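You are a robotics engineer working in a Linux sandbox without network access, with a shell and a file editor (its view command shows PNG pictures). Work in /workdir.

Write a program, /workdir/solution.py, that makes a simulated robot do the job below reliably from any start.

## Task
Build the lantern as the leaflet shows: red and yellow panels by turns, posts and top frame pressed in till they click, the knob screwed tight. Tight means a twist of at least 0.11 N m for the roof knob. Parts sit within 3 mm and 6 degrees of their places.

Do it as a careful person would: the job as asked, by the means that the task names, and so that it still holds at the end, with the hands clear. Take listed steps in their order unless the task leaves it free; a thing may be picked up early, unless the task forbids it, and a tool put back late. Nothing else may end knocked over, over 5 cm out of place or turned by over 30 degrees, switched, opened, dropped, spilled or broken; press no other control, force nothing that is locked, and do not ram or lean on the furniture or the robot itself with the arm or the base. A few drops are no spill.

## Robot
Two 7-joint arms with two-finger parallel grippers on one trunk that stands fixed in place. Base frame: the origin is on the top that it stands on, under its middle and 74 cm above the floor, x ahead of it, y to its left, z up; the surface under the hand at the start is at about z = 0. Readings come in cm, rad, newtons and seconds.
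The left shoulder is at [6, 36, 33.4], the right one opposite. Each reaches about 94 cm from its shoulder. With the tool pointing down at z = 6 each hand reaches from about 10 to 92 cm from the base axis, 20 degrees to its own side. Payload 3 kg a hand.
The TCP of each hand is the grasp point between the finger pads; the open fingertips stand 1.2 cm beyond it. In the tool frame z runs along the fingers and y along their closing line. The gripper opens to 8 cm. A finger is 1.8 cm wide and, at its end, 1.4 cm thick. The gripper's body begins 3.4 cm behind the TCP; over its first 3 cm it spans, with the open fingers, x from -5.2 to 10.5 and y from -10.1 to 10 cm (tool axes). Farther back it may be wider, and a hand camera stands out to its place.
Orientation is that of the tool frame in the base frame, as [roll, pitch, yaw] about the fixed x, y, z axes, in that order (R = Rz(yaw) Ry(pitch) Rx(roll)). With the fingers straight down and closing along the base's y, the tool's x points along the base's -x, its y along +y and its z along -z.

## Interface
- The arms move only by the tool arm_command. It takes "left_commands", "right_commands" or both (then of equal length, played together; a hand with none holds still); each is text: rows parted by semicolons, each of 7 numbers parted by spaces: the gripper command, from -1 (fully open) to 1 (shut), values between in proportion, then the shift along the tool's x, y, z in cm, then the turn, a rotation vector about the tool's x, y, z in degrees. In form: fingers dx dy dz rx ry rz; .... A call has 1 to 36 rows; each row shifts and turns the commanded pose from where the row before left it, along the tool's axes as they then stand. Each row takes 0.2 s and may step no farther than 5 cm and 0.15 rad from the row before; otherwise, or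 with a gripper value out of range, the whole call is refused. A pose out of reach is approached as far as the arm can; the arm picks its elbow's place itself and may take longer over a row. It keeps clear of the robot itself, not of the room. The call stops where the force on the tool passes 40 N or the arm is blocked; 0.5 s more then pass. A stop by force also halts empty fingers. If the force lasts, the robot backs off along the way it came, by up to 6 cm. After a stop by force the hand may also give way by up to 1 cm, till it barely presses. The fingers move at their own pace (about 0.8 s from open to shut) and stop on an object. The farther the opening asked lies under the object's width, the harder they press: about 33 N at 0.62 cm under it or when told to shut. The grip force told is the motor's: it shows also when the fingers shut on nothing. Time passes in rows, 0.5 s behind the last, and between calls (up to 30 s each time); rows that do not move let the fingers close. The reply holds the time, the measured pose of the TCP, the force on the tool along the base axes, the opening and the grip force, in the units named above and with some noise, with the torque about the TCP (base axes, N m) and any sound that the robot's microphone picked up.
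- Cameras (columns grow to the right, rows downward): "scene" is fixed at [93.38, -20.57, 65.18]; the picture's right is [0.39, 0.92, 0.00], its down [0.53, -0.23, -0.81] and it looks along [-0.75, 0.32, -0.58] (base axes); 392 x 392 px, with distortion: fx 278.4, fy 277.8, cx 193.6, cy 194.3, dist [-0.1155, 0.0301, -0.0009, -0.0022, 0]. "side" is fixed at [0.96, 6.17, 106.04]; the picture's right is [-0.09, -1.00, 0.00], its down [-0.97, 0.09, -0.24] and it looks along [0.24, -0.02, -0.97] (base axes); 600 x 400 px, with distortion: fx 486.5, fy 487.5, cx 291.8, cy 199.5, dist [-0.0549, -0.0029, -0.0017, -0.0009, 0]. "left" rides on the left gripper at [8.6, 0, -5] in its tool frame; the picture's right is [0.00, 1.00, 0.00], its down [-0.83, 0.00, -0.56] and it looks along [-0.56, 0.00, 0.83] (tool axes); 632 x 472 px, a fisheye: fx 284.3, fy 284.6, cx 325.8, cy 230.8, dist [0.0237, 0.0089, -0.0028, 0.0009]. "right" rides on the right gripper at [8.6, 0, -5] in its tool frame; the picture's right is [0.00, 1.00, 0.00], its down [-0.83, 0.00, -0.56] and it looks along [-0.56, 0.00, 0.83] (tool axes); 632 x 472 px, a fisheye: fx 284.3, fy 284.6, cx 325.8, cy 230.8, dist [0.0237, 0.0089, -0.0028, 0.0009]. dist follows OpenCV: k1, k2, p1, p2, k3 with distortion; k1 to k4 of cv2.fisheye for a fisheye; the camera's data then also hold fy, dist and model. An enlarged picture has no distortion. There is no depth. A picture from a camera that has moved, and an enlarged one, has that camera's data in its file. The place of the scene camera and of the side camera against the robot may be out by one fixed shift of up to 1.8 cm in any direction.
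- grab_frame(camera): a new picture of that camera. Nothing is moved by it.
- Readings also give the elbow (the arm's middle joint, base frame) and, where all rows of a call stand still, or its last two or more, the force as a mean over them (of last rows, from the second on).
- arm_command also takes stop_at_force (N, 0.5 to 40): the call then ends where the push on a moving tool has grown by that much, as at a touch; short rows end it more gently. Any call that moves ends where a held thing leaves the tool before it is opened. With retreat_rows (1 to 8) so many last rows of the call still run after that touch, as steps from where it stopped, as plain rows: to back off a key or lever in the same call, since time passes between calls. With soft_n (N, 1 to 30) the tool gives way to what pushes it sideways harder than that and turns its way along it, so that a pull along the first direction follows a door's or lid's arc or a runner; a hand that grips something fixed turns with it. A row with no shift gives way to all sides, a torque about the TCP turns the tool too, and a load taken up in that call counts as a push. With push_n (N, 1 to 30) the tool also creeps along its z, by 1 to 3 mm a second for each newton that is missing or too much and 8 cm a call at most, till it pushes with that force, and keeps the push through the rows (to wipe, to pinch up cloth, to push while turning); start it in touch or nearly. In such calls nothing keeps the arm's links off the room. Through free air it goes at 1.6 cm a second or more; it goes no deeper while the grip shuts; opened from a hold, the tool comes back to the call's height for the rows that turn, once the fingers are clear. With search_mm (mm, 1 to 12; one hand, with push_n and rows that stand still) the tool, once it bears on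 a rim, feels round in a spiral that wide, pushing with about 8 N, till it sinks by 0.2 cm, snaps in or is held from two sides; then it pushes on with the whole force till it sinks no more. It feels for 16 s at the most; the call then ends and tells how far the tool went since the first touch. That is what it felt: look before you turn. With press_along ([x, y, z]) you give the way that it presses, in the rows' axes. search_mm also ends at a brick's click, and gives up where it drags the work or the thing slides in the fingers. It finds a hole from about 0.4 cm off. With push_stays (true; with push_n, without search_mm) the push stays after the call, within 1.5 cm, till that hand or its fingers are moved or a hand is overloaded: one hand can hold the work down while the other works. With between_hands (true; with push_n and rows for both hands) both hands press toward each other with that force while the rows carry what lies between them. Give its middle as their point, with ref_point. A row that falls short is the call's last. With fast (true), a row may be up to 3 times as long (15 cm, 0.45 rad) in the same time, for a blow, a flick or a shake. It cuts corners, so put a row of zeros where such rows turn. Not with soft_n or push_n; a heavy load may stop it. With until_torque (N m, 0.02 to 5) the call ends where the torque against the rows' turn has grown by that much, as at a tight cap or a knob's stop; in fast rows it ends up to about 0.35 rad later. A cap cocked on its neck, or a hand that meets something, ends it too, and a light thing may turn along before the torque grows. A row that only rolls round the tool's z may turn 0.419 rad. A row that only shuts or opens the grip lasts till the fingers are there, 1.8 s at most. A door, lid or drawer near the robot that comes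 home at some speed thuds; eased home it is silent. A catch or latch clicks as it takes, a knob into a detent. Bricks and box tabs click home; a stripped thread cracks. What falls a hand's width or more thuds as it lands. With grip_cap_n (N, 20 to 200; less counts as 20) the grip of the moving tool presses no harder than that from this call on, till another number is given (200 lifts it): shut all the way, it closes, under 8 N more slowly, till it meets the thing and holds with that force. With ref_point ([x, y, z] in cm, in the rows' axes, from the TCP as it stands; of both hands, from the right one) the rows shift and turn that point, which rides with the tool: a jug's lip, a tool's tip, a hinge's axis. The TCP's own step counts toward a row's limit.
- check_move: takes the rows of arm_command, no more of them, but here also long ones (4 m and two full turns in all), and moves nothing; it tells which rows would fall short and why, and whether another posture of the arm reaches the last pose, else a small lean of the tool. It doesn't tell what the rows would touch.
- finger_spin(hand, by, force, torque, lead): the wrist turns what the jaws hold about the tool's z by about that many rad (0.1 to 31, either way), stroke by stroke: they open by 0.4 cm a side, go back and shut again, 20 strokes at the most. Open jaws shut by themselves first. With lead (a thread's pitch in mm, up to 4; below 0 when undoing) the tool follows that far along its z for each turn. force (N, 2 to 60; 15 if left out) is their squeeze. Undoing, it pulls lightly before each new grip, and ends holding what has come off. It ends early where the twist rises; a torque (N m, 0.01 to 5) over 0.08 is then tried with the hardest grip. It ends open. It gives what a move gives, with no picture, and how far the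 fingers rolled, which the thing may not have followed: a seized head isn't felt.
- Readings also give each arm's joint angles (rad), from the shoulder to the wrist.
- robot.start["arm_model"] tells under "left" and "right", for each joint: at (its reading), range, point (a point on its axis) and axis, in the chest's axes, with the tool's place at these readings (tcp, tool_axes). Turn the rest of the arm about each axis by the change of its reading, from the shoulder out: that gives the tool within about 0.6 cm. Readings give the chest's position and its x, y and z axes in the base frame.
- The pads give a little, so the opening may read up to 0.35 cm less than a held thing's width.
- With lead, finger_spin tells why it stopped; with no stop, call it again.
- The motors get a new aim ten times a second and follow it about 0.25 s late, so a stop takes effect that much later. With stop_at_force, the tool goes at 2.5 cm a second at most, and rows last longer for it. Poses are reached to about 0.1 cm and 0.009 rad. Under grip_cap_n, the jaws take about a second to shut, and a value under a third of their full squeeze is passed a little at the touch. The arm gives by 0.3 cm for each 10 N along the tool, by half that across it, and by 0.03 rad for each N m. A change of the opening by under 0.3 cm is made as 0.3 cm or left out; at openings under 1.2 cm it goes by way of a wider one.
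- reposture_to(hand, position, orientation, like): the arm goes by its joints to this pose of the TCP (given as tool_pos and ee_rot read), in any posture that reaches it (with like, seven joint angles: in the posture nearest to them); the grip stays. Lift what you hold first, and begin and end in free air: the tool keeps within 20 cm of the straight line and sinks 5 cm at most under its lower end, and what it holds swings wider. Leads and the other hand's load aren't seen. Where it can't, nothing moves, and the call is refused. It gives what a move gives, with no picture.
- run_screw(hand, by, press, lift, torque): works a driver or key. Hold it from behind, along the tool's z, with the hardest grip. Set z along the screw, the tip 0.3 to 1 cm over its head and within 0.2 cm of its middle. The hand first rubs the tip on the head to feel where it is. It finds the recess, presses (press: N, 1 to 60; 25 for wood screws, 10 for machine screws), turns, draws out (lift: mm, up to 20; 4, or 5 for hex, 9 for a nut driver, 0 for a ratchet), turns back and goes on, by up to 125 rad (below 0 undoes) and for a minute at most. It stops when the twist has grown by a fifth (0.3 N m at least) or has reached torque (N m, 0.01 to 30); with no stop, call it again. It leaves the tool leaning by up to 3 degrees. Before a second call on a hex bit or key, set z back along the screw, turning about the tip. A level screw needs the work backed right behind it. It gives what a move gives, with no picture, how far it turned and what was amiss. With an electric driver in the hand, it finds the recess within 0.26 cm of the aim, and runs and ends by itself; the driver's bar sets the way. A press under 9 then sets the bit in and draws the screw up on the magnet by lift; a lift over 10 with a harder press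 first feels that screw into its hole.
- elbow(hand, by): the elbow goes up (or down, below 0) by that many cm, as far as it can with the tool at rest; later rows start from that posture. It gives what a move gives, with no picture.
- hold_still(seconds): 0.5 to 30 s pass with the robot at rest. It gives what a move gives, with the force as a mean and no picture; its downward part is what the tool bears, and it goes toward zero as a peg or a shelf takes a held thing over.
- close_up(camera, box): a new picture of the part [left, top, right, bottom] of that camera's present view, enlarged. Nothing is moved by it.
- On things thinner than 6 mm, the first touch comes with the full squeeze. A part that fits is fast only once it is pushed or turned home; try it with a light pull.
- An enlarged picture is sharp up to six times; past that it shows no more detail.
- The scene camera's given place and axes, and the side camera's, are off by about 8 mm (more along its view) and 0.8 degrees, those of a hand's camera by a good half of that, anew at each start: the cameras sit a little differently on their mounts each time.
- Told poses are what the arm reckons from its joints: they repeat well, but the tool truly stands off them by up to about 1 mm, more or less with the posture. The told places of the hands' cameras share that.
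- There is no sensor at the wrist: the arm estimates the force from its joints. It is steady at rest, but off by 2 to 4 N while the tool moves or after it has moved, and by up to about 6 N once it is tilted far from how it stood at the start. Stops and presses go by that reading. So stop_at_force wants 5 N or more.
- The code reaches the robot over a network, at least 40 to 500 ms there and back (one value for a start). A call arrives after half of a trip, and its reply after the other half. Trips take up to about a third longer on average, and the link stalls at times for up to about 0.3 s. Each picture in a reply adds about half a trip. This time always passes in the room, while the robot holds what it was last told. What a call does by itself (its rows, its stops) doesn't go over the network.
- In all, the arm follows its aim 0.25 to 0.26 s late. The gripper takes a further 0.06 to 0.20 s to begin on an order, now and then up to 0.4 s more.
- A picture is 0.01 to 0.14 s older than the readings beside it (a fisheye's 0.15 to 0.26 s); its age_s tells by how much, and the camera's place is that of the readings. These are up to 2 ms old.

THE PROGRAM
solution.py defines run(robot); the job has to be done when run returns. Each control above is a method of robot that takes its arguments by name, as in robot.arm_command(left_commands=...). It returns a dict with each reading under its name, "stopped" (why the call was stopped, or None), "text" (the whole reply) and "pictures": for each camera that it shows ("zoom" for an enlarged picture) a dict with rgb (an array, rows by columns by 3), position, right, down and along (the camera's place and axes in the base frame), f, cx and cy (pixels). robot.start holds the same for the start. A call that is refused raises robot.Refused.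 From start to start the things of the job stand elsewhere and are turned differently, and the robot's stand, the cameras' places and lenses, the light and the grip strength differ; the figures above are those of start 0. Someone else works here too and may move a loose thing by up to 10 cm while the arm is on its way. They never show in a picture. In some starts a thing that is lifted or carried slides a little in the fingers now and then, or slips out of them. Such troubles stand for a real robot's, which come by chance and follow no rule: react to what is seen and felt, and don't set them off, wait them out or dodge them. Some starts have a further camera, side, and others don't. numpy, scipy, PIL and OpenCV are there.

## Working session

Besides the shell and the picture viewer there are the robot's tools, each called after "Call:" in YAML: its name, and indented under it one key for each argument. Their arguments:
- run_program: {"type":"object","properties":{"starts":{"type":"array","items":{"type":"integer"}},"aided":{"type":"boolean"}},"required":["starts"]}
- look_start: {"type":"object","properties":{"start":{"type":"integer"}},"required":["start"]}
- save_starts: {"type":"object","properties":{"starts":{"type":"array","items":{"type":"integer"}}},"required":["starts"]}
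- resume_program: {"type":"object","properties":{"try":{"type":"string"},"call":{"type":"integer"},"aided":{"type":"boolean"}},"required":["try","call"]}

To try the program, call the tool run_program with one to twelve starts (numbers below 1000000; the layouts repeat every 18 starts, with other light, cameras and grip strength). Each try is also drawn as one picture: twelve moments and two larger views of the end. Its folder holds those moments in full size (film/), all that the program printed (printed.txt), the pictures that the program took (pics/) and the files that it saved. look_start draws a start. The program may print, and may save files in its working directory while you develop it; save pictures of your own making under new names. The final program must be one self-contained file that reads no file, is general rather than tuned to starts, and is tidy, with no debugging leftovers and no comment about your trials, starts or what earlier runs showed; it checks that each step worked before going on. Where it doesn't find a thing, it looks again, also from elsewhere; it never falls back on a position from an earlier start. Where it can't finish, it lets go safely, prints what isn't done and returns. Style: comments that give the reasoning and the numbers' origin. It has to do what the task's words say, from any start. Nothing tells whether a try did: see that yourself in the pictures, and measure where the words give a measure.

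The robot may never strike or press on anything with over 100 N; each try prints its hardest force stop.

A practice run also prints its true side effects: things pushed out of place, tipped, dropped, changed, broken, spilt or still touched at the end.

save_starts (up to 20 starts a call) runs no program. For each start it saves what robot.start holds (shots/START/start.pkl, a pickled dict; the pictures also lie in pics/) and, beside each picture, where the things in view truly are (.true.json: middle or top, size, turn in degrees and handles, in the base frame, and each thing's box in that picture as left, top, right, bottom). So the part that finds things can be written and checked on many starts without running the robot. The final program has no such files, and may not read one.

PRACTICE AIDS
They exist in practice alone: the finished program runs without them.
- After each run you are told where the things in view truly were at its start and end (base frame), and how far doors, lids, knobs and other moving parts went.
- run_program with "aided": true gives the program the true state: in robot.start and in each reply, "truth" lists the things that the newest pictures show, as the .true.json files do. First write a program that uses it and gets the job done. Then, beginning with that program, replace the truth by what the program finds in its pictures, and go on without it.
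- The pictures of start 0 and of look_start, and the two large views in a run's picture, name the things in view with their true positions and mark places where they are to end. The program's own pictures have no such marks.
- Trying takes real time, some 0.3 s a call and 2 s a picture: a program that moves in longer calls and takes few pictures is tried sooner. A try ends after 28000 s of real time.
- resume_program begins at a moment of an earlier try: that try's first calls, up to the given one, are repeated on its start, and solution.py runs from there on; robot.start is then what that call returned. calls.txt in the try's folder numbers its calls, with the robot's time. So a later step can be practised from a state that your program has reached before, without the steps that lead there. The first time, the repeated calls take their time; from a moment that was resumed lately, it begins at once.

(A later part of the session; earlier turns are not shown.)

```bash
cd /workdir; sed -n 1,360p src/7_job.py
```

```text
# ------------------------------------------------------------------------------------------------
# Looking
# ------------------------------------------------------------------------------------------------

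CONFIRMED = 0.45    # share of edges; true fits reach 0.65 to 0.95
CERTAIN = 0.78      # no false fit reaches this share

# How far a part may be off in the fingers (tool axes; cm, rad) if it has stayed put, and if it has slid.
STAYED = np.r_[0.12, 0.06, 0.1, np.radians([0.4, 1.2, 1.5])]
SLID = np.r_[0.5, 0.06, 0.7, np.radians([0.4, 6, 4])]

# Tool poses (x, y, z, yaw) from which the left camera overlooks the table; the right one's are
# their mirror images. The first three are always taken; the others serve a wider search.
OUTLOOKS = [(38, 34, 36, -15), (38, 29, 36, -90), (34, 24, 36, -175),
            (52, 44, 32, -170), (29, 54, 34, -10), (32, 10, 30, -180), (52, 14, 36, -150)]


class Eyes:
    """Finds and measures things with the hand cameras, and keeps the table up to date."""

    def __init__(self, arms, table, planner):
        self.arms, self.table, self.planner = arms, table, planner

    def robot_parts(self, arm):
        """What of the robot may stand in this arm's pictures, besides its own fingers."""
        return np.vstack([PEDESTALS, MAST] + [other.spheres for other in self.arms if other is not arm])

    def glance(self, arm, load=NO_BALLS):
        view = arm.glance(np.vstack([self.robot_parts(arm), load]))
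        if arm.table is not None:
            view.colours = colour_maps(view, arm.table)
        return view

    def zoom(self, arm, spheres, margin=0.5):
        corners = spheres[:, None, :3] + (spheres[:, None, 3:] + margin) * np.vstack([np.eye(3), -np.eye(3)])
        view = arm.zoom(corners.reshape(-1, 3), self.robot_parts(arm))
        view.colours = colour_maps(view, arm.table)
        return view

    def measure(self, kind, pose, views, sigma, without, load=NO_BALLS, frame=None):
        """Fits a pose, leaving out the edges that the load and all things but one hide."""
        spheres = np.vstack([self.table.spheres(without), load])
        spheres = spheres[length(spheres[:, :3] - pose[:3, 3]) < 35] * [1, 1, 1, 0.85]
        found, fit = fit_pose(kind, pose, views, sigma, spheres, frame)
        overlay(kind, pose, found, fit, views, sigma, spheres, "" if frame is None else "framed")  #DEV
        return found, fit

    def outlook(self, arm, x, y, z, yaw):
        self.planner.go(arm, shift(x, y * arm.side, z) @ downward(yaw * arm.side))
        arm.rest()
        return self.glance(arm)

    def survey(self):
        """Finds everything, and calibrates the cameras on the way."""
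        for arm in self.arms:
            arm.follow([raised(arm.pose, max(0, 37 - arm.pose[2, 3]))])
        views = {}
        for arm in self.arms:
            views[arm] = [self.outlook(arm, *place) for place in OUTLOOKS[:3]]
            arm.table = table_chroma(views[arm])
            for view in views[arm]:
                view.colours = colour_maps(view, arm.table)
        every = [view for arm in self.arms for view in views[arm]]
        self.find_large_things(every)
        for arm in reversed(self.arms):
            self.calibrate(arm)
            for view in views[arm]:
                view.remount(arm.mount)
        base = self.table.lantern.pose
        self.find_large_things(every)
        self.table.lantern.pose, self.table.lantern.known = base, True
        self.table.read_racks(every)
        for kind in (HOLDER, KNOB, CANDLE):
            pose, score = self.table.find(kind, every, rests=kind.rests[:2 if kind is KNOB else 1])
            note("found", kind.name, describe(pose), score)  #DEV
            self.table.things.append(Thing(kind, pose))

    def find_large_things(self, views):
        """The trays lie to either side and the leaflet at the back, all squarely to the robot."""
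        self.table.things, square, base = [], (-10, 0, 10), Lantern()
        for kind, area, yaws in ((TRAY, [(15, 55), (0, 55)], square), (TRAY, [(15, 55), (-55, 0)], square),
                                 (LEAFLET, [(50, 90), (-30, 30)], square), (ROOF, Table.AREA, None),
                                 (base, Table.AREA, None), (FRAME, Table.AREA, None)):
            pose, score = self.table.find(kind, views, area, kind.rests[:1], yaws)
            note("found", kind.name, describe(pose), score)  #DEV
            if score < SEEN / 2:
                raise Setback(f"the {kind.name} wasn't found")
            self.table.things.append(Thing(kind, pose, known=kind in (TRAY, LEAFLET)))
        self.table.lantern = self.table.of(base)[0]

    def calibrate(self, arm):
        """Finds how the camera truly sits on the hand, from the base seen from four sides.

        The base's height is known. A mount error moves the base's apparent place round with the
        hand's yaw, and the far picture tells an error of angle from one of place."""
        base, views, apparent = self.table.lantern, [], []
        for yaw, height, aside in ((-180, 20, (2, 0)), (-90, 14, (0, 0)), (-90, 34, (0, 22)), (0, 17, (-3, 0))):
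            x, y = base.pose[:2, 3]
            self.planner.go(arm, shift(x + aside[0], y + aside[1] * arm.side, height) @ downward(yaw * arm.side))
            arm.rest()
            view = self.zoom(arm, base.spheres, 1.5)
            pose, _ = self.table.search(BASE, [view], base).refine(base.pose[None], spread(0.8, 0.5, 0, 3))
            pose, fit = self.measure(BASE, pose, [view], spread(0.4, 0.8, 0.5, 2), base)
            if fit.share < CONFIRMED:
                raise Setback("the base isn't where it was seen")
            views.append(view)
            apparent.append(pose)

        def placing(values, view):
            return (inverse(view.told @ nudged(np.eye(4), values[:6]))
                    @ nudged(base.pose, [*values[6:8], 0, 0, 0, values[8]]))

        def misses(values):
            holes = circle(6, 2.25, 6)
            return np.concatenate([values / doubt] + [
                (view.pixels(apply(placing(values, view), holes)) - view.project(apply(pose, holes))).ravel()
                for view, pose in zip(views, apparent)])

        doubt = np.r_[spread(0.6, 0.6, 0.5, 0.5), 2, 2, 0.1]
        rough = least_squares(misses, np.zeros(9)).x
        fit = fit_edges(BASE, views, lambda step, view: placing(rough + step, view),
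                        np.r_[spread(0.1, 0.1, 0.25, 0.25), 0.1, 0.1, 0.01])
        values = rough + fit.step
        note("mount", arm.name, values, fit.share, fit.doubt)  #DEV
        if fit.share < 0.65:
            raise Setback("the base moved while the camera was calibrated")
        arm.mount = values[:6]
        base.pose = nudged(base.pose, [*values[6:8], 0, 0, 0, values[8]])

    def inspect(self, thing):
        """Measures a thing from two sides, or more if need be, and notes whether it is there.
        Returns the whole pictures."""
        wholes, zooms = [], []
        for _ in range(4):
            arm = self.planner.go_and_see(thing, wholes)
            arm.rest()
            if self.table.racked(thing) and not wholes and self.sight_loose(arm, thing):
                break
            wholes.append(self.glance(arm))
            if self.table.seek(thing, wholes, around(thing.middle)):
                search = CloseSearch(thing, wholes, self.table)
                candidates = search.candidates()
                thing.found_at(candidates[0][0])
                zooms.append(self.zoom(arm, thing.spheres, 2.0))
                enough = CERTAIN if len(zooms) == 2 else 0.65
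                if len(zooms) > 1 and self.identify(thing, zooms, search, candidates) > enough:
                    break
            elif len(wholes) > 1:       # from one side alone, it may be hidden or edge-on
                break
        return wholes

    def identify(self, thing, zooms, search, candidates):
        """Finds how the thing lies. Colours leave some of that open, so the likely poses are tried
        on the edges in turn. Returns the share of them that the pictures confirm."""
        kind, fits = thing.kind, []

        def merit(entry):
            # A part seldom comes to stand on its head.
            pose, fit = entry
            return fit.count * fit.share * (1 if pose[2, 2] > -0.5 else 0.85)

        for start, sigma in candidates:
            middle = shift(*Thing(kind, start).middle)
            fits += [self.measure(kind, start @ twin, zooms, sigma, thing, frame=middle)
                     for twin in (STANDING, *kind.twins)]
            pose, fit = max(fits, key=merit)
            if fit.share > CERTAIN:
                break
        thing.found_at(pose)
        thing.known = fit.share > CONFIRMED and search.scores(pose[None])[0] > SEEN
        note("identify", kind.name, describe(pose), fit.share, search.scores(pose[None])[0], "#%d" % _N[0])  #DEV
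        return fit.share

    def locate(self, thing):
        """Looks where the thing should be, then over the whole table from more and more places.
        Returns whether it was found."""
        places = [(arm, place) for place in OUTLOOKS for arm in self.arms]
        places.sort(key=lambda entry: entry[0].side * thing.middle[1] < 0)
        if thing.perch is not None and self.sight_perched(thing):
            return True
        views = self.inspect(thing)
        while places and not thing.known:
            views += [self.outlook(arm, *place) for arm, place in places[:3]]
            del places[:3]
            if self.table.seek(thing, views, Table.AREA):
                views += self.inspect(thing)
        return thing.known

    def sight_perched(self, thing):
        """Whether a part that fell over its seat has stayed there, in it or askew on it."""
        kind, seated, fallen, wholes, zooms = thing.kind, thing.perch, thing.pose, [], []
        thing.pose = seated
        for _ in range(2):
            arm = self.planner.go_and_see(thing, wholes)
            arm.rest()
            wholes.append(self.glance(arm))
            zooms.append(self.zoom(arm, thing.spheres, 2.0 if kind.small else 5.0))
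        search = self.table.search(kind, wholes, thing, self.table.lantern)
        starts = [seated, raised(seated, kind.fitting.depth)]
        starts += [search.refine(starts[1][None], spread(2, 1, 10, 15), 10)[0] for _ in range(3)]
        pose, fit = max((self.measure(Upper(kind, kind.fitting.depth * kind.small), start, zooms, spread(0.3, 0.3, 3, 3), thing)
                         for start in starts), key=lambda entry: entry[1].share * entry[1].count)
        note("perched", kind.name, describe(pose), fit.share, fit.count)  #DEV
        thing.known, thing.perch = fit.share > 0.65 and fit.count > 30, None
        thing.pose = pose if thing.known else fallen
        return thing.known

    def sight_loose(self, arm, thing):
        """Takes the thing's pose as this arm's own camera has it; returns whether it is there."""
        kind = thing.kind
        view = self.zoom(arm, thing.spheres, 1.0)
        if self.table.racked(thing):
            # It can lean a little in its stand, a panel only sideways.
            sigma = np.r_[0.35, 0.35, 0.05, np.radians([1.5, 0.3 if kind.period else 1.5, 1.5])]
            pose, fit = self.measure(Upper(kind, 1.7), thing.pose, [view], sigma, thing)
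        else:
            pose, fit = self.measure(kind, thing.pose, [view], spread(0.25, 0.05, 0.5, 2), thing)
        thing.known = fit.share > CONFIRMED
        if thing.known:
            thing.pose = pose
        return thing.known

    def sight_hold(self, arm, thing, hold, doubtful):
        """The held part's pose in the tool frame. The jaws centre it, but it may have slid along
        them. From the hand's own camera a slide can look like a tilt, so when in doubt the other
        hand's camera looks too."""
        kind, tool = thing.kind, arm.pose
        held = Thing(kind, tool @ hold)
        views = [self.zoom(arm, held.spheres)]
        pose, fit = self.measure(kind, held.pose, views, STAYED, thing, frame=tool)
        if fit.share < CERTAIN or doubtful:
            views = [self.zoom(arm, held.spheres, 2.0)] + self.sight_from_beside(arm, held)
            fits = [self.measure(kind, held.pose, views, STAYED, thing, frame=tool)]
            fits += [self.measure(kind, raised(held.pose, -drop), views, SLID, thing, frame=tool) for drop in (0, 1.5)]
            slid = max(fits[1:], key=lambda entry: entry[1].share)
            pose, _ = slid if slid[1].share > max(fits[0][1].share + 0.05, CONFIRMED) else fits[0]
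        return inverse(tool) @ pose

    def sight_from_beside(self, holder, thing):
        """The other hand's picture of a held thing, in a list; that is empty if it can't get one."""
        try:
            arm = self.planner.go_and_see(thing, holder=holder)
            arm.rest()
            views = [self.zoom(arm, thing.spheres, 2.5)]
        except Setback:
            views = []
        self.planner.use(holder)
        return views

    def sight_lantern(self, arm, held, load):
        """Measures the lantern afresh, since it stands loose and each push may shift it."""
        lantern = self.table.lantern
        spheres = lantern.spheres
        view = self.zoom(arm, spheres[spheres[:, 2] > lantern.kind.shown[0][1][2, 3]])
        sigma = spread(0.2, 0.08, 0.2, 1.5) if lantern.known else spread(0.5, 0.08, 0.2, 8)
        pose, fit = self.measure(lantern.kind, lantern.pose, [view], sigma, held, load)
        lantern.known = fit.share > CONFIRMED and fit.count > 25
        if not lantern.known:
            pose, score = self.table.find(lantern.kind, [self.glance(arm, load)], around(lantern.middle),
                                          without=[lantern, held])
            note("lantern?", describe(pose), score)  #DEV
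            if score < SEEN:
                return
        lantern.found_at(pose)

    def sight_slot(self, arm, held, stand, load):
        """A slot leaves 0.05 cm to each side, less than an arm is off from one posture to another.
        So it is measured from where the arm is now, unless its neighbours hide it."""
        view = self.zoom(arm, moved_balls(stand, SLOT.spheres))
        pose, fit = self.measure(SLOT, stand, [view], spread(0.15, 0.02, 0.1, 0.7), held, load)
        return pose if fit.share > 0.65 and fit.count > 15 else stand

    def sight_seated(self, arm, thing):
        """The pose of a part that has been let go in its seat, or None if it isn't there."""
        kind, sunk = thing.kind, thing.kind.fitting.depth * (thing.pose[2, 3] < BASE.top)
        sigma = np.r_[0.1, 0.05, 0.1, np.radians([3, 0.3, 0.5])] if kind.period else spread(0.12, 0.25, 1, 1)
        pose, fit = self.measure(Upper(kind, sunk), thing.pose, [self.zoom(arm, thing.spheres)], sigma, thing)
        return pose if fit.share > CONFIRMED and length(pose[:3, 3] - thing.pose[:3, 3]) < 0.6 else None


# ------------------------------------------------------------------------------------------------
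# Handling
# ------------------------------------------------------------------------------------------------

# The knob sinks 0.61 cm on a thread of 1 mm pitch. It is twisted to twice the 0.11 N m asked for,
# as the wrist's torque is known only to about 0.1 N m.
THREAD_DEPTH, THREAD_TURN, TWIST = 0.61, 2200, 0.22
STROKE = 224        # degrees; the wrist can roll that far, and it fills one call
PUSH, GIVE = 20, 4  # N; so pressed down, the lantern rocks only from 9 N across the knob


class Builder:
    def __init__(self, robot):
        self.link, self.table = Link(robot), Table()
        self.arms = [Arm(self.link, "left"), Arm(self.link, "right")]
        self.planner = Planner(self.arms, self.table)
        self.eyes = Eyes(self.arms, self.table, self.planner)
        self.held = None        # the way of the part that is in a hand

    def pick(self, thing, way):
        """Takes the thing up. Its pose stays that of the place it came from."""
        arm, kind = way.arm, thing.kind
        arm.fingers = -1.0
        before = thing.pose
        self.planner.go(arm, self.planner.lookout(thing, way))
        arm.rest()
        if not self.eyes.sight_loose(arm, thing):
            raise Setback(f"the {kind.name} isn't where it was")
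        tool = thing.pose @ inverse(before) @ way.tool
        if self.table.racked(thing):
            self.table.remember_stand(thing)
        approach, outs = [backed(tool, LOOK_DISTANCE), tool], self.planner.ways_out(arm, tool, CRUISE, (thing, way))
        if not any(arm.reaches(approach + out) for out in outs) and not self.planner.delivers(thing, way, approach):
            raise Setback(f"in this posture the arm couldn't lift the {kind.name} out")
        arm.fingers = 1 - way.opening / 4
        arm.follow([backed(tool, LOOK_DISTANCE), backed(tool, 4.5)], stop_at_force=12)
        arm.settle(backed(tool, 4.5), 0.08)
        arm.follow([tool], stop_at_force=12)
        if length(arm.pose[:3, 3] - tool[:3, 3]) > 0.35:
            raise Setback(f"the hand met something on its way to the {kind.name}")
        arm.settle(tool, 0.08)
        if isinstance(kind, Panel) and abs(thing.pose[2, 1]) > 0.9:
            arm.follow([raised(tool, -0.5)], stop_at_force=6)       # lying flat, it needs all the hold there is
        off = (inverse(arm.pose) @ tool)[:3, 3] * [1, 0, 1]
        arm.set_width(0)
        note("gripped", kind.name, arm.width, off)  #DEV
        if not max(0.12, way.width - 0.45) < arm.width < way.width + 0.5:
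            arm.set_width(way.opening)
            thing.fell_at(thing.middle)
            raise Setback(f"the {kind.name} wasn't caught")
        thing.pose = tool @ way.hold
        self.held = way._replace(hold=shift(*off) @ way.hold)

    def check_hold(self, thing):
        """Raises a setback if the part has slipped out. It is then sought under the hand."""
        way, kind = self.held, thing.kind
        if way.arm.width < 0.5 * way.width:
            self.held, way.arm.fingers = None, -1.0
            thing.fell_at(Thing(kind, way.arm.pose @ way.hold).middle)
            if way.seat is not None and length((thing.middle - way.goal[:3, 3])[:2]) < (4 if kind.small else 9):
                thing.perch = way.goal
            raise Setback(f"the {kind.name} slipped out")

    def carry(self, thing, goal):
        arm = self.held.arm
        try:
            step = step_between(arm.pose, goal)
            short = [raised(arm.pose, step[2]), goal]
            if length(step[:2]) < 5 and length(step[3:]) < 0.15 and arm.reaches(short):
                arm.follow(short)
            else:
                self.planner.travel(arm, goal, (thing, self.held))
            arm.rest()
        finally:
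            self.check_hold(thing)

    def aim(self, thing, doubtful=False):
        """Hovers by the goal, and measures both the part in the fingers and the lantern."""
        arm, kind, lantern = self.held.arm, thing.kind, self.table.lantern
```

```bash
cd /workdir; sed -n 360,690p src/7_job.py
```

```text
        arm, kind, lantern = self.held.arm, thing.kind, self.table.lantern
        for attempt in range(3):
            way = self.held
            hover = raised(way.goal, kind.fitting.hover) @ inverse(way.hold)
            if way.seat is not None and kind in (FRAME, ROOF):
                # These hide the lantern under them, so it is sighted past their side.
                hover = self.planner.aside(arm, raised(hover, 2), (15 + 2 * attempt) * hover[:3, 1], thing)
            elif way.seat is not None:
                # A panel's dark foot shows against the table, but not against the slot and the posts.
                outward = 4 * (way.width < 0.5) * unit((way.goal - lantern.pose)[:3, 3] * [1, 1, 0])
                hover = self.planner.overlooking(arm, shift(*outward) @ hover, RED.fitting.hover - kind.fitting.hover)
            self.carry(thing, hover)
            self.held = way = way._replace(hold=self.eyes.sight_hold(arm, thing, way.hold, doubtful))
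            self.check_hold(thing)
            load = moved_balls(arm.pose @ way.hold, kind.spheres)
            if way.seat is None:
                if isinstance(kind, Panel) and self.table.is_stand(kind, way.goal):
                    self.held = way._replace(goal=self.eyes.sight_slot(arm, thing, way.goal, load))
                return
            self.eyes.sight_lantern(arm, thing, load)
            self.held = way._replace(goal=lantern.pose @ way.seat)
            if lantern.known:
                return
        raise Setback("the lantern can't be made out")

    def lower(self, thing, offsets):
        """Lowers the part by feel and presses it home; returns whether it got there. Each time
        that it meets the rim instead, it is lifted and tried at the next offset."""
        way, fitting, clicks = self.held, thing.kind.fitting, self.link.clicks
        arm, aimed = way.arm, way.goal @ inverse(way.hold)
        depth = fitting.depth if way.seat is not None else 1.6 * self.table.is_stand(thing.kind, way.goal)

        def above():
            self.check_hold(thing)
            return arm.pose[2, 3] - aimed[2, 3]

        def home():
            if way.seat is None:
                return above() < 0.6
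            return self.link.clicks > clicks if fitting.clicks else abs(above()) < min(0.3, 0.6 * fitting.depth)

        if length(arm.pose[:2, 3] - aimed[:2, 3]) > 1.5:
            arm.follow([raised(aimed, above())])
        if fitting.hover > depth + 3:
            arm.settle(raised(aimed, fitting.hover - 0.5), 0.05)
        for offset in offsets:
            tool = shift(*way.goal[:3, :3] @ offset) @ aimed
            if not arm.follow([raised(tool, depth + 0.4)], stop_at_force=8):
                arm.settle(raised(tool, depth + 0.4))
                arm.follow([raised(tool, -0.8)], stop_at_force=8)
            note(" touch", above(), offset[:2], step_between(tool, arm.pose)[:2], arm.reading("contact_force"))  #DEV
            if not home() and -0.3 < above() < depth - 0.12:
                # It has found the chamfer, so a firm push can only bring it home.
                arm.follow([raised(arm.pose, -above() - 1.5)], stop_at_force=fitting.force)
                arm.rest()
                note(" pressed", above(), step_between(tool, arm.pose)[:2], arm.reading("contact_force"), self.link.clicks)  #DEV
            if home() or not 0.1 < above() < depth + 0.6:
                break
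            arm.follow([raised(arm.pose, depth + 1.0 - above())])
        return home()

    def put(self, thing, seats):
        """Brings the held part to its goal and lets go. The offsets that it tries are steps of about
        the play that the parts have; a panel has the least of it across its faces."""
        arm, kind = self.held.arm, thing.kind
        for misses, along in enumerate((0, 0, 0.15, -0.15)):
            self.aim(thing, doubtful=misses % 2 == 1)
            if not self.planner.still_fits(thing, self.held):
                self.held = self.planner.choose_again(thing, self.held, seats) or self.held
                self.aim(thing)
            if isinstance(kind, Panel):
                offsets = lattice([along], [0, 0.13, -0.13, 0.26, -0.26], [0])
            else:
                offsets = [np.zeros(3), *circle(0.13 + 0.05 * misses, 0, 4, 45 * misses)]
            # A first miss on the lantern, which is measured afresh, more likely comes from a slide.
            if self.lower(thing, offsets if misses or self.held.seat is None else offsets[:1]):
                break
        else:
            raise Setback(f"the {kind.name} doesn't go in")
        way, tool = self.held, arm.pose
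        if kind is KNOB and way.seat is not None:
            way = self.screw(thing, way)
        thing.pose = way.goal
        self.let_go(way)
        if way.seat is None:
            thing.known = self.table.racked(thing)
            thing.set_down += 1
        else:
            if not kind.fitting.clicks and kind is not KNOB:
                self.verify(thing, way, tool)
            self.table.things.remove(thing)
            self.table.lantern.kind = Lantern((*self.table.lantern.kind.parts, (kind, way.seat)))

    def let_go(self, way):
        arm, self.held = way.arm, None
        if way.width < 0.5:
            # A panel tips over against its slot's wall from 1.6 degrees on. Jaws that open by only
            # 0.16 cm a side keep it under that till it has come to rest.
            arm.set_width(0.62)
            self.link.call("hold_still", seconds=1)
            arm.follow([raised(arm.pose, height) for height in np.arange(0.5, 3.1, 0.5)])
        else:
            arm.set_width(min(OPEN, way.width + 2 * FINGER_ROOM))
            arm.follow([raised(arm.pose, 3)], stop_at_force=12)
        arm.fingers = -1.0 if way.width > 2 else arm.fingers
        arm.follow([raised(arm.pose, LOOK_DISTANCE - 3)])

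    def verify(self, thing, way, tool):
        """Looks whether a part that doesn't click sits in its place. A panel that leans is taken
        again with the tool pose it went in with, which sets it upright."""
        arm, panel, missed = way.arm, way.width < 0.5, 0
        for _ in range(5):
            arm.fingers, look = -1.0, raised(tool, LOOK_DISTANCE)
            if panel or missed:
                arm.follow([self.planner.aside(arm, look, (5 + 2 * missed) * look[:3, 1], thing)])
            arm.rest()
            pose = self.eyes.sight_seated(arm, thing)
            if pose is None:
                missed += 1
                if missed == 3:
                    # It was felt to go home, so it counts as out only if it shows somewhere else.
                    thing.known = False
                    if self.eyes.locate(thing) and length(thing.middle - Thing(thing.kind, way.goal).middle) > 1.5:
                        raise Setback(f"the {thing.kind.name} hasn't stayed in its place")
                    return
            elif panel and angle_between(pose[:3, 2], UP) > 2:
                note("  LEANS")  #DEV
                arm.fingers = 1 - 2.4 / 4       # its top may be 0.7 cm aside
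                arm.follow([look])
                arm.settle(raised(tool, 4))
                if not arm.follow([tool], stop_at_force=8):
                    arm.set_width(0)
                self.let_go(way)
            else:
                return

    def regrip(self, thing, way, sunk):
        """Lets go of the knob, rolls back, and takes it again right on its axis."""
        arm = way.arm
        arm.set_width(way.width + 0.8)
        arm.follow([raised(arm.pose, 1.5)])      # half of that only takes the push off
        arm.roll(arm.roll_room() - STROKE)
        thing.pose = shift(*thing.pose[:2, 3], way.goal[2, 3] - sunk)
        pose, fit = self.eyes.measure(KNOB, thing.pose, [self.eyes.zoom(arm, thing.spheres)],
                                      spread(0.15, 0.03, 0.05, 0.05), thing)
        if fit.share > 0.6:
            thing.pose = pose
        # The jaws creep down as they push; from this height their tips stay clear of the roof.
        tool = shift(*thing.pose[:3, 3] + 1.8 * UP) @ downward(heading(-arm.pose[:3, 0]))
        arm.follow([tool])
        arm.settle(tool, 0.05)
        arm.set_width(0)
        note(" regrip", describe(arm.pose), arm.width, describe(pose), fit.share)  #DEV
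        if abs(arm.width - way.width) > 0.3:
            raise Unfinished("the knob isn't between the fingers")

    def screw(self, thing, way):
        """Turns the knob down its thread, stroke by stroke; returns the way with its new seat.

        The lantern weighs only 4 N. It would turn along from 0.15 N m on, and rocking it by half a
        degree tips the panels in their slots. So the hand presses it down and gives way sideways.
        The torque reading is noisy and now and then ends a stroke for nothing, so the knob counts
        as home only when three more strokes meet the same twist at once, or six if that is early."""
        arm, turned, firm = way.arm, 0.0, 0
        arm.roll(0, pause=5, push_n=10, soft_n=GIVE, press_along=[float(v) for v in -arm.pose[2, :3]])
        note(" pushed", describe(arm.pose), describe(arm.pose @ way.hold), describe(way.goal), arm.reading("contact_force"))  #DEV
        thing.pose = way.goal
        for stroke in range(45):
            if not stroke or arm.roll_room() < 30:
                self.regrip(thing, way, THREAD_DEPTH * min(1.0, turned / THREAD_TURN))
            # The hand overshoots a stop and springs back with a jolt, so it comes to the seat slowly.
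            left = THREAD_TURN - 120 - turned
            degrees, pace = (min(left, STROKE), 7) if left > 10 else (64, 2)
            gained, stopped = arm.roll(min(degrees, arm.roll_room()), pace, 3, push_n=PUSH, soft_n=GIVE, until_torque=TWIST)
            note(" stroke", gained, turned, stopped, describe(arm.pose), arm.reading("wrist_torque"), arm.reading("contact_force"), arm.width)  #DEV
            turned += gained
            firm = firm + 1 if stopped and gained < 12 else int(stopped)
            if firm > (3 if turned > THREAD_TURN - 80 else 6):
                break
        else:
            raise Unfinished("the knob doesn't get tight")
        # A last pull, which needs no sensing: squeezing with 22 N, the jaws slip at about 0.29 N m.
        arm.roll(15, 2, 3, push_n=15, soft_n=GIVE, grip_cap_n=22)
        note(" pulled", describe(arm.pose), arm.reading("wrist_torque"), arm.reading("contact_force"), arm.width)  #DEV
        seat = raised(way.seat, -THREAD_DEPTH)
        return way._replace(seat=seat, goal=self.table.lantern.pose @ seat)

    def put_back(self, thing):
        """Frees the hand by the way that is surest to be open: back to where the part came from."""
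        self.held = self.held._replace(goal=thing.pose, seat=None)
        try:
            self.put(thing, [])
        except Setback:
            if self.held:
                thing.pose = self.set_down()

    def set_down(self):
        """Lets go of the held part where it first touches, straight below; returns its pose there."""
        way = self.held
        way.arm.follow([raised(way.arm.pose, -way.arm.pose[2, 3])], stop_at_force=6)
        pose = way.arm.pose @ way.hold
        self.let_go(way)
        return pose

    def move(self, thing, seats):
        """Moves the thing into one of the seats, or else to a place that allows a better grip.
        Returns False if there is no way to take it."""
        way = None
        try:
            for stray in (self.table.lantern, thing):
                if not stray.known and not self.eyes.locate(stray):
                    raise Unfinished(f"the {stray.kind.name} can't be found")
            way = self.planner.choose(thing, seats)
            if way is None:
                thing.known = False
                return False
            self.pick(thing, way)
            self.put(thing, seats)
        except Setback as setback:
            print(f"Trying again: {setback}.")
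            note("SETBACK", setback)  #DEV
            if self.held:
                self.put_back(thing)
            if way:
                thing.failed.append((way.arm, way.tool))
            thing.known = False
        return True

    def drag(self, thing):
        """Draws a fallen part toward the open, with the shut fingertips on it. Returns False if
        there is no way to do that."""
        plan = thing.pose[2, 2] < 0.97 and self.planner.choose_drag(thing)
        if not plan:
            return False
        arm, tool, step = plan
        arm.fingers = -1.0
        self.planner.go(arm, backed(tool, LOOK_DISTANCE))
        arm.set_width(0)
        if not arm.follow([raised(tool, 2)], stop_at_force=6):
            arm.follow([raised(tool, -1.5)], stop_at_force=5)
        note(" drag touch", describe(arm.pose), step_between(tool, arm.pose)[:3], arm.reading("contact_force"))  #DEV
        start = arm.pose
        arm.follow([shift(*step) @ start], push_n=5, press_along=[float(v) for v in -start[2, :3]], stop_at_force=12)
        note(" dragged", describe(arm.pose), step_between(start, arm.pose)[:3], arm.reading("contact_force"))  #DEV
        thing.pose = shift(*(arm.pose - start)[:2, 3] / 2) @ thing.pose       # it may not have followed all the way
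        arm.follow([raised(arm.pose, 2), backed(raised(arm.pose, 2), LOOK_DISTANCE - 2)])
        arm.fingers, thing.known = -1.0, False
        return True

    def make_room(self, thing):
        """For a part that no grip can move: drags it out or, every third time, clears away what is in its way."""
        occupant = self.planner.at_rack_end(thing)
        if occupant and self.move(occupant, []):
            return
        if thing.stuck % 3 and self.drag(thing):
            return
        for _ in range(2):      # what is in its way may be hemmed in too
            thing = self.planner.in_the_way(thing)
            note("in the way", thing and thing.kind.name, thing and describe(thing.pose))  #DEV
            if thing is None or self.move(thing, []) or self.drag(thing):
                return

    def next_part(self, kind):
        """A fallen part comes first. If no grip can move it, it waits for the others, which may be
        what hems it in, unless it lies by the lantern. Taking the farthest of those in a rack
        first frees its far places for those that need a new grip."""
        def urgency(thing):
            waits = thing.stuck == 1 and length((thing.middle - self.table.lantern.middle)[:2]) > 13
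            return not waits, not self.table.racked(thing) or thing.set_down > 0, thing.pose[0, 3]

        return max(self.table.of(kind), key=urgency)

    def install(self, kind, seats):
        """Puts one more part of this kind into one of the seats."""
        free = [seat for seat in seats if not self.table.lantern.kind.has(kind, seat)]
        for _ in range(20):
            thing = self.next_part(kind)
            note("=====", kind.name, describe(thing.pose), self.link.readings["clock"], "call", self.link.count); checkpoint(self); _LAST["on"] = kind in (FRAME, ROOF, KNOB)  #DEV
            if not self.move(thing, free):
                thing.stuck += 1
                try:
                    if self.next_part(kind) is thing:
                        self.make_room(thing)
                except Setback as setback:
                    print(f"Trying again: {setback}.")
            if thing not in self.table.things:
                return
        raise Unfinished(f"the {kind.name} couldn't be put in")

    def survey(self):
        for _ in range(4):
            try:
                return self.eyes.survey()
            except Setback as setback:
                print(f"Looking again: {setback}.")
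                note("SETBACK", setback)  #DEV
        raise Unfinished("the parts can't be made out")

    def missing(self):
        """The names of the parts that aren't in yet."""
        built = self.table.lantern.kind if self.table.lantern else Lantern()
        return [kind.name for kind, seats in STEPS for seat in seats if not built.has(kind, seat)]

    def finish(self):
        """Sets down whatever is still held, and takes both hands away."""
        if self.held:
            self.set_down()
        try:
            self.planner.use(None)
        except Setback as setback:
            print(f"The hands stay where they are: {setback}.")


def run(robot):
    builder = Builder(robot)
    try:
        builder.survey()
        for kind, seats in STEPS:
            for _ in seats:
                builder.install(kind, seats)
        print("The lantern is built.")
    except (Unfinished, robot.Refused) as reason:
        print(f"Stopped: {reason}. Not put in: {', '.join(builder.missing())}.")
    builder.finish()
```

```bash
cd /workdir; cat src/2_vision.py; grep -n "PANEL\|COSTS\|fit#" runs/049_start153/log.txt | head -50; cat dev/m.py
```

```text
# ------------------------------------------------------------------------------------------------
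# Pictures, and fitting a part's edges to them
# ------------------------------------------------------------------------------------------------

class View:
    """One picture of a hand camera, whole (fisheye) or enlarged (pinhole)."""

    def __init__(self, picture, mount):
        self.picture = picture
        # The blur takes out the grain; the offset keeps colour ratios sane in black places.
        self.rgb = cv2.GaussianBlur(picture["rgb"].astype(np.float32), (0, 0), 1.0) + 4
        axes = np.array([picture["right"], picture["down"], picture["along"]]).T
        self.told = shift(*picture["position"])
        self.told[:3, :3] = Rotation.from_matrix(axes).as_matrix()
        self.blockers = NO_BALLS        # parts of the robot that stand in the picture
        self.palm = np.zeros(3)         # the normal of the plane through the eye behind which the palm hides all
        self.remount(mount)

    def remount(self, mount):
        """`mount` is the step from the told to the true camera pose, in the camera's own axes."""
        self.pose = self.told @ nudged(np.eye(4), mount)
        self.eye = self.pose[:3, 3]

    def pixels(self, local):
        """Where points given in the camera's frame show in the picture."""
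        p = self.picture
        if p.get("model") == "fisheye":
            off_axis = np.hypot(local[..., 0], local[..., 1]) + 1e-9
            theta = np.arctan2(off_axis, local[..., 2])
            scale = theta * np.polyval([*p["dist"][::-1], 1], theta ** 2) / off_axis
        else:
            scale = 1 / np.maximum(local[..., 2], 1e-3)
        return np.stack([p["cx"] + p["f"] * local[..., 0] * scale,
                         p["cy"] + p.get("fy", p["f"]) * local[..., 1] * scale], -1)

    def project(self, points):
        return self.pixels((points - self.eye) @ self.pose[:3, :3])

    def inside(self, pixels, border=4):
        size = np.array(self.rgb.shape[1::-1])
        return np.all((pixels > border) & (pixels < size - border), axis=-1)

    def sees(self, points, spheres):
        """Which points are hidden neither by the robot nor by the spheres."""
        return ((points - self.eye) @ self.palm >= 0) & ~hidden(self.eye, points, np.vstack([spheres, self.blockers]))

    def usable(self, pixels):
        """Leaves out a whole picture's black corners and the palm, which fills it from row 410 on."""
        if self.picture.get("model") != "fisheye":
            return self.inside(pixels)
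        centre = self.picture["cx"], self.picture["cy"]
        return self.inside(pixels) & (length(pixels - centre) < 300) & (pixels[..., 1] < 410)


def sample(image, pixels):
    """Interpolated values at a 2-D array of pixels. OpenCV takes at most 32767 rows at a time."""
    return np.concatenate([cv2.remap(image, part, None, cv2.INTER_LINEAR, borderMode=cv2.BORDER_REPLICATE)
                           for part in np.array_split(pixels.astype(np.float32), 1 + len(pixels) // 30000)])


def hidden(eye, points, spheres):
    """Which points lie behind one of the spheres, as seen from the eye."""
    rays, centres = points - eye, spheres[:, :3] - eye
    along = unit(rays) @ centres.T
    missed_by = (centres ** 2).sum(1) - along ** 2
    in_front = (along > 0) & (along < length(rays)[:, None] - spheres[:, 3])
    return (in_front & (missed_by < spheres[:, 3] ** 2)).any(1)


# Points on a model's edges, the edge's direction there, the way across it, and the weights of
# red, green and blue whose sum rises that way.
Edges = namedtuple("Edges", "points along across contrast")

# Weights for the contrasts that occur. Each uses the colour that the inner side lacks the most.
OFF_GOLD = (-0.5, -0.5, 1.0)
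OFF_RED = (-1.0, 1.0, 0.0)          # also off the red-brown wood
OFF_WARM = (-1.0, 0.0, 1.0)
OFF_DARK = (0.4, 0.4, 0.2)
OFF_DARK_RIM = (-0.3, 0.7, 0.3)
ONTO_RED = (1.0, -1.0, 0.0)


def edges(points, along, across, contrast):
    return Edges(points, *(np.broadcast_to(np.asarray(v, float), points.shape)
                           for v in (along, across, contrast)))


def joined(parts):
    return Edges(*(np.vstack(column) for column in zip(*parts)))


def chosen(parts, keep):
    return Edges(*(column[keep] for column in parts))


def moved_edges(pose, parts):
    axes = pose[:3, :3].T
    return Edges(apply(pose, parts.points), parts.along @ axes, parts.across @ axes, parts.contrast)


def ring(radius, height, contrast, count=16):
    out = circle(1, 0, count)
    return edges(circle(radius, height, count), np.cross(UP, out), out, contrast)


def line(start, end, across, contrast, count=8):
    start, end = np.array(start, float), np.array(end, float)
    return edges(np.linspace(start, end, count), unit(end - start), across, contrast)


def sixfold(*parts):
    return joined([moved_edges(turn("z", 60 * k), part) for k in range(6) for part in parts])


def silhouette(profile, eye, contrast, hexagon=False):
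    """The outline of a turned solid, or of a hexagonal one with corners on its x axis, as seen from
    the eye. The profile lists (radius, height) from the bottom up."""
    radii, heights = np.array(profile, float).T
    if hexagon:
        parts = [sixfold(line([0.95 * r, 0.0866 * r, h], [0.55 * r, 0.7794 * r, h], UP, contrast))
                 for r, h in profile]
    else:
        parts = [ring(r, h, contrast, int(np.clip(24 * r, 12, 60))) for r, h in profile if r > 0.1]
        for (r0, h0), (r1, h1) in zip(profile, profile[1:]):
            # A cone's two outline generators are where a plane through the eye touches it.
            cosine = (r0 + (r1 - r0) * (eye[2] - h0) / (h1 - h0)) / (length(eye[:2]) + 1e-9)
            for side in (-1, 1) if abs(cosine) < 1 and h1 - h0 > 0.2 else ():
                around = heading(eye) + side * np.degrees(np.arccos(cosine))
                low, high = circle(r0, h0, 1, around)[0], circle(r1, h1, 1, around)[0]
                parts.append(line(0.9 * low + 0.1 * high, 0.1 * low + 0.9 * high, UP, contrast,
                                  int(np.clip(3 * (h1 - h0), 3, 24))))
    points, along, _, weights = joined(parts)
    sight = unit(points - eye)
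    across = unit(np.cross(along, sight))
    depths = np.sinh(np.linspace(-6, 6, 161)) * 0.05      # dense near the edge, out to 10 cm

    def strikes(side):
        ray = (points + side * across)[:, None] + sight[:, None] * depths[:, None]
        radius = length(ray[..., :2])
        if hexagon:
            radius = (ray @ circle(1 / 0.866, 0, 6, 30).T).max(-1)
        return (radius < np.interp(ray[..., 2], heights, radii, left=-1, right=-1)).any(1)

    # A candidate is on the outline if a ray just to one side strikes the solid and the other misses.
    ahead, behind = strikes(0.03), strikes(-0.03)
    return chosen(Edges(points, along, across * np.where(ahead, -1, 1)[:, None], weights), ahead != behind)


# step: the fitted parameters; doubt: their standard deviations; share: the part of the visible
# model edges that the pictures confirm; count: how many edge points do so.
Fit = namedtuple("Fit", "step doubt share count")

EDGE_MIN = 0.06         # the least relative colour change that counts as an edge; grain gives 0.02
EDGE_NOISE = 3.0        # px; well above the scatter, as model errors are shared by many points


def edge_responses(view, pixels, normals, contrast, reach, signed):
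    """How strongly each edge shows at offsets of -reach ... reach px along its normal."""
    offsets = np.arange(-reach - 1.5, reach + 1.51, 0.5)
    track = pixels[:, None] + offsets[:, None] * normals[:, None]
    beside = (normals[:, ::-1] * [-1, 1])[:, None]
    colours = sum(sample(view.rgb, track + k * beside) for k in (-2, 0, 2))
    # Dividing by the local mean makes the response independent of the light, while a step in it
    # stays symmetric, so that its middle is the edge.
    mean = cv2.blur(colours, (25, 1), borderType=cv2.BORDER_REPLICATE)[:, 3:-3]
    change = ((colours[:, 6:] - colours[:, :-6]) / mean * contrast[:, None]).sum(2)
    return change if signed else np.abs(change)


def best_basin(votes, slopes):
    """The parameters, in sigmas, that put the most edge points on their votes. A population narrows
    in from coarse to fine; half of its steps slide a single edge far while the others stay put."""
    count, rows, centre = slopes.shape[1], np.arange(len(votes)), votes.shape[1] // 2
    slides = unit(slopes @ inverse(np.eye(count) + slopes.T @ slopes))
    elite = np.zeros((1, count))
    for scatter in 1.3 * 0.6 ** np.arange(12):
        slack = 2 * int(max(1.0, 0.3 * scatter * np.median(length(slopes)))) + 1
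        widened = cv2.blur(cv2.dilate(votes, np.ones((1, slack))), (slack, 1))
        steps = np.vstack([scatter * RANDOM.normal(size=(600, count)),
                           1.3 * RANDOM.normal(size=(600, 1)) * RANDOM.choice(slides, 600)])
        tries = np.vstack([elite, RANDOM.choice(elite, len(steps)) + steps])
        columns = np.clip(np.rint(2 * tries @ slopes.T).astype(int) + centre, 0, 2 * centre)
        elite = tries[np.argsort(0.004 * (tries ** 2).sum(1) - widened[rows, columns].mean(1))[:20]]
    return elite[0]


def fit_edges(kind, views, placing, sigma, spheres=NO_BALLS):
    """Fits the parameters of `placing(step, view)`, the kind's pose in the view's camera frame.

    `sigma` tells how far each parameter may be off. A random search over that range finds the
    basin, so that no edge is taken for its neighbour; Gauss-Newton rounds then finish."""
    count = len(sigma)

    def measure(scaled, reach):
        """Per edge point: its responses, and how far (px) one sigma of each parameter moves it."""
        responses, slopes = [], []
        for view in views:
            local = placing(scaled * sigma, view)
            model = kind.outline(inverse(local)[:3, 3])
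            seen = view.inside(view.pixels(apply(local, model.points)))
            seen &= view.sees(apply(view.pose @ local, model.points), spheres)
            if not seen.any():
                continue
            points, along, across, contrast = chosen(model, seen)
            pixels, ahead, outside = (view.pixels(apply(local, points + 0.01 * d))
                                      for d in (0, along, across))
            normals = unit((ahead - pixels)[:, ::-1] * [1, -1])
            normals *= np.sign(((outside - pixels) * normals).sum(1))[:, None]
            probes = np.array([placing((scaled + 0.01 * e) * sigma, view) for e in np.eye(count)])
            slopes.append(((view.pixels(apply(probes, points)) - pixels) * normals).sum(2).T / 0.01)
            responses.append(edge_responses(view, pixels, normals, contrast, reach, kind.signed))
        return (np.vstack(responses), np.vstack(slopes)) if slopes else (None, None)

    scaled, reach = np.zeros(count), 90
    failure = Fit(scaled, sigma, 0.0, 0)
    responses, slopes = measure(scaled, reach)
    if responses is None:
        return failure
    scaled = best_basin(np.clip(responses / (4 * EDGE_MIN) - 0.2, 0, 1).astype(np.float32), slopes)
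    for reach in (8, 5, 4, 3):
        responses, slopes = measure(scaled, reach)
        if responses is None:
            return failure
        offsets = np.arange(-reach, reach + 0.1, 0.5)
        peak = 1 + np.argmax((responses * np.exp(-0.5 * (offsets / reach) ** 2))[:, 1:-1], 1)
        before, top, after = (responses[np.arange(len(peak)), peak + k] for k in (-1, 0, 1))
        found = offsets[peak] + 0.5 * np.clip((before - after) / (2 * (before - 2 * top + after) - 1e-9), -1, 1)
        change = np.zeros(count)
        for _ in range(6):
            error = found - slopes @ change
            weight = (top > EDGE_MIN) / (1 + (error / (0.25 * reach)) ** 2) / EDGE_NOISE ** 2
            normal = slopes.T @ (weight[:, None] * slopes) + np.eye(count)
            change = np.linalg.solve(normal, slopes.T @ (weight * found) - scaled)
        scaled = scaled + change
    good = (top > EDGE_MIN) & (np.abs(error) < 1.5)
    return Fit(scaled * sigma, np.sqrt(np.diag(inverse(normal))) * sigma, good.mean(), int(good.sum()))


def fit_pose(kind, pose, views, sigma, spheres=NO_BALLS, frame=None):
    """The kind's pose near the given one that fits the views best, and the fit itself.

    `sigma` holds for the frame, by default a level one at the part's foot and turned with it. An
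    arm's true place is off by up to 0.1 cm with its posture, so each further view may shift by that."""
    if frame is None:
        frame = shift(*pose[:3, 3]) @ turn("z", heading(pose[:3, 0]))
    within = inverse(frame) @ pose

    def stepped(step):
        return frame @ nudged(np.eye(4), step[:6]) @ within

    def placing(step, view):
        shifts = np.r_[0, 0, 0, step[6:]].reshape(-1, 3)
        return inverse(view.pose) @ shift(*shifts[views.index(view)]) @ stepped(step)

    fit = fit_edges(kind, views, placing, np.r_[sigma, np.full(3 * len(views) - 3, 0.1)], spheres)
    return stepped(fit.step), fit
1:1544 COSTS left -59 [[inf, inf, inf, inf, 6.5, 8.0, 9.7], [inf, inf, inf, inf, 5.8, 7.0, 8.7], [inf, inf, inf, inf, inf, inf, inf], [inf, inf, inf, inf, inf, inf, inf]]
2:1544 COSTS right -59 [[inf, inf, inf, inf, inf, inf, inf], [inf, inf, inf, inf, 7.8, 8.8, inf], [inf, inf, inf, inf, inf, inf, inf], [inf, inf, inf, inf, inf, inf, inf]]
8:1553   fit#1 whole  (27.58 6.07 -0.00 T0.1 y32.2) step [ 0.1   0.2  -0.07] [-0.   0.1  1.2] share 0.63 n180 dbt [0.04 0.05 0.02]
10:1553   fit#2 red panel  (30.41 1.70 1.18 T4.2 y32.2) step [ 0.06 -0.01 -0.01] [4.1 0.1 0. ] share 0.96 n49 dbt [0.05 0.05 0.09]
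12:1553 PANEL left (32.06 -8.52 8.01 t55.0 h-84 y-84) lean 4.199 true 5.0 1.142
29:1560 COSTS left 62 [[inf, inf, inf, inf, inf, inf, inf], [inf, inf, inf, inf, inf, inf, inf], [inf, inf, inf, inf, 8.4, 8.8, 9.2], [inf, inf, inf, inf, inf, 21.9, 23.7]]
30:1560 COSTS right 62 [[inf, inf, inf, inf, inf, inf, inf], [inf, inf, inf, inf, inf, inf, inf], [inf, inf, inf, inf, inf, inf, inf], [inf, inf, inf, inf, 11.5, inf, inf]]
39:1569   fit#3 whole  (27.59 6.00 0.02 T0.1 y32.8) step [-0.03 -0.07  0.03] [-0.   0.   0.6] share 0.61 n171 dbt [0.04 0.03 0.03]
41:1570   fit#4 red panel  (29.95 10.63 1.22 T0.3 y152.9) step [ 0.02 -0.01 -0.  ] [0.2 0.1 0. ] share 0.96 n45 dbt [0.05 0.04 0.08]
43:1570 PANEL left (31.05 20.82 7.98 t55.0 h87 y87) lean 0.29 true -0.0 0.931
45:1571 COSTS left -177 [[inf, inf, inf, inf, inf, inf, inf], [inf, inf, inf, inf, inf, inf, inf], [inf, inf, inf, inf, inf, inf, inf], [inf, inf, inf, inf, inf, inf, inf]]
46:1571 COSTS right -177 [[inf, inf, inf, inf, inf, inf, inf], [inf, inf, inf, inf, inf, inf, inf], [inf, inf, inf, inf, inf, inf, inf], [inf, inf, inf, inf, inf, inf, inf]]
52:1573 COSTS left 3 [[inf, inf, inf, inf, inf, inf, inf], [inf, inf, inf, inf, inf, inf, inf], [inf, inf, inf, inf, inf, inf, inf], [inf, inf, inf, inf, inf, inf, inf]]
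53:1573 COSTS right 3 [[inf, inf, inf, inf, inf, inf, inf], [inf, inf, inf, inf, inf, inf, inf], [inf, inf, inf, inf, inf, inf, inf], [inf, inf, inf, inf, inf, inf, inf]]
55:1573 COSTS left -117 [[inf, inf, inf, inf, inf, inf, inf], [inf, inf, inf, inf, inf, inf, inf], [inf, inf, inf, inf, 5.1, 6.9, 9.4], [inf, inf, inf, inf, 5.3, 6.5, 7.9]]
56:1573 COSTS right -117 [[inf, inf, inf, inf, 11.6, inf, inf], [inf, inf, inf, inf, inf, inf, inf], [inf, inf, inf, inf, inf, inf, inf], [inf, inf, inf, inf, 9.4, 10.5, inf]]
61:1580   fit#5 whole  (27.64 6.05 -0.00 T0.2 y33.1) step [ 0.06  0.02 -0.03] [-0.1  0.1  0.3] share 0.56 n148 dbt [0.03 0.03 0.04]
63:1580   fit#6 yellow panel  (25.26 1.42 1.19 T1.5 y153.0) step [ 0.03  0.01 -0.03] [ 1.2 -0.  -0. ] share 0.87 n40 dbt [0.06 0.05 0.09]
65:1580 PANEL left (24.46 -8.72 7.96 t55.0 h-92 y-92) lean -1.462 true -5.0 1.642
91:1591 COSTS left 123 [[inf, inf, inf, inf, inf, 12.3, 11.9], [inf, inf, inf, inf, inf, inf, inf], [inf, inf, inf, inf, inf, inf, inf], [inf, inf, inf, inf, inf, inf, 17.4]]
92:1591 COSTS right 123 [[inf, inf, inf, inf, 10.6, inf, inf], [inf, inf, inf, inf, 17.8, inf, inf], [inf, inf, inf, inf, inf, inf, inf], [inf, inf, inf, inf, inf, inf, inf]]
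99:1610   fit#7 whole  (27.59 6.00 0.02 T0.2 y33.6) step [-0.07 -0.02  0.03] [-0.1 -0.   0.6] share 0.73 n315 dbt [0.04 0.05 0.02]
101:1610   fit#8 yellow panel  (24.78 10.37 1.18 T3.4 y33.6) step [ 0.08  0.   -0.03] [ 3.5  0.1 -0. ] share 0.92 n49 dbt [0.07 0.05 0.09]
103:1610 PANEL left (25.21 20.62 7.25 t74.8 h83 y83) lean -3.351 true -5.0 1.069
import sys,cv2,numpy as np
ims=[]
for a in sys.argv[1:]:
    r,n=a.split(':'); im=cv2.imread(f'/workdir/runs/{r}/fit{int(n):03d}.jpg'); h=im.shape[0]
    im=cv2.resize(im,None,fx=400/h,fy=400/h)[:,:800]; im=np.pad(im,((0,0),(0,800-im.shape[1]),(0,0))); cv2.putText(im,a,(5,20),0,0.6,(255,255,0),2); ims.append(im)
ims+=[ims[0]*0]*(len(ims)%2)
cv2.imwrite('/workdir/view/a.png',np.vstack([np.hstack(ims[k:k+2]) for k in range(0,len(ims),2)]))
```

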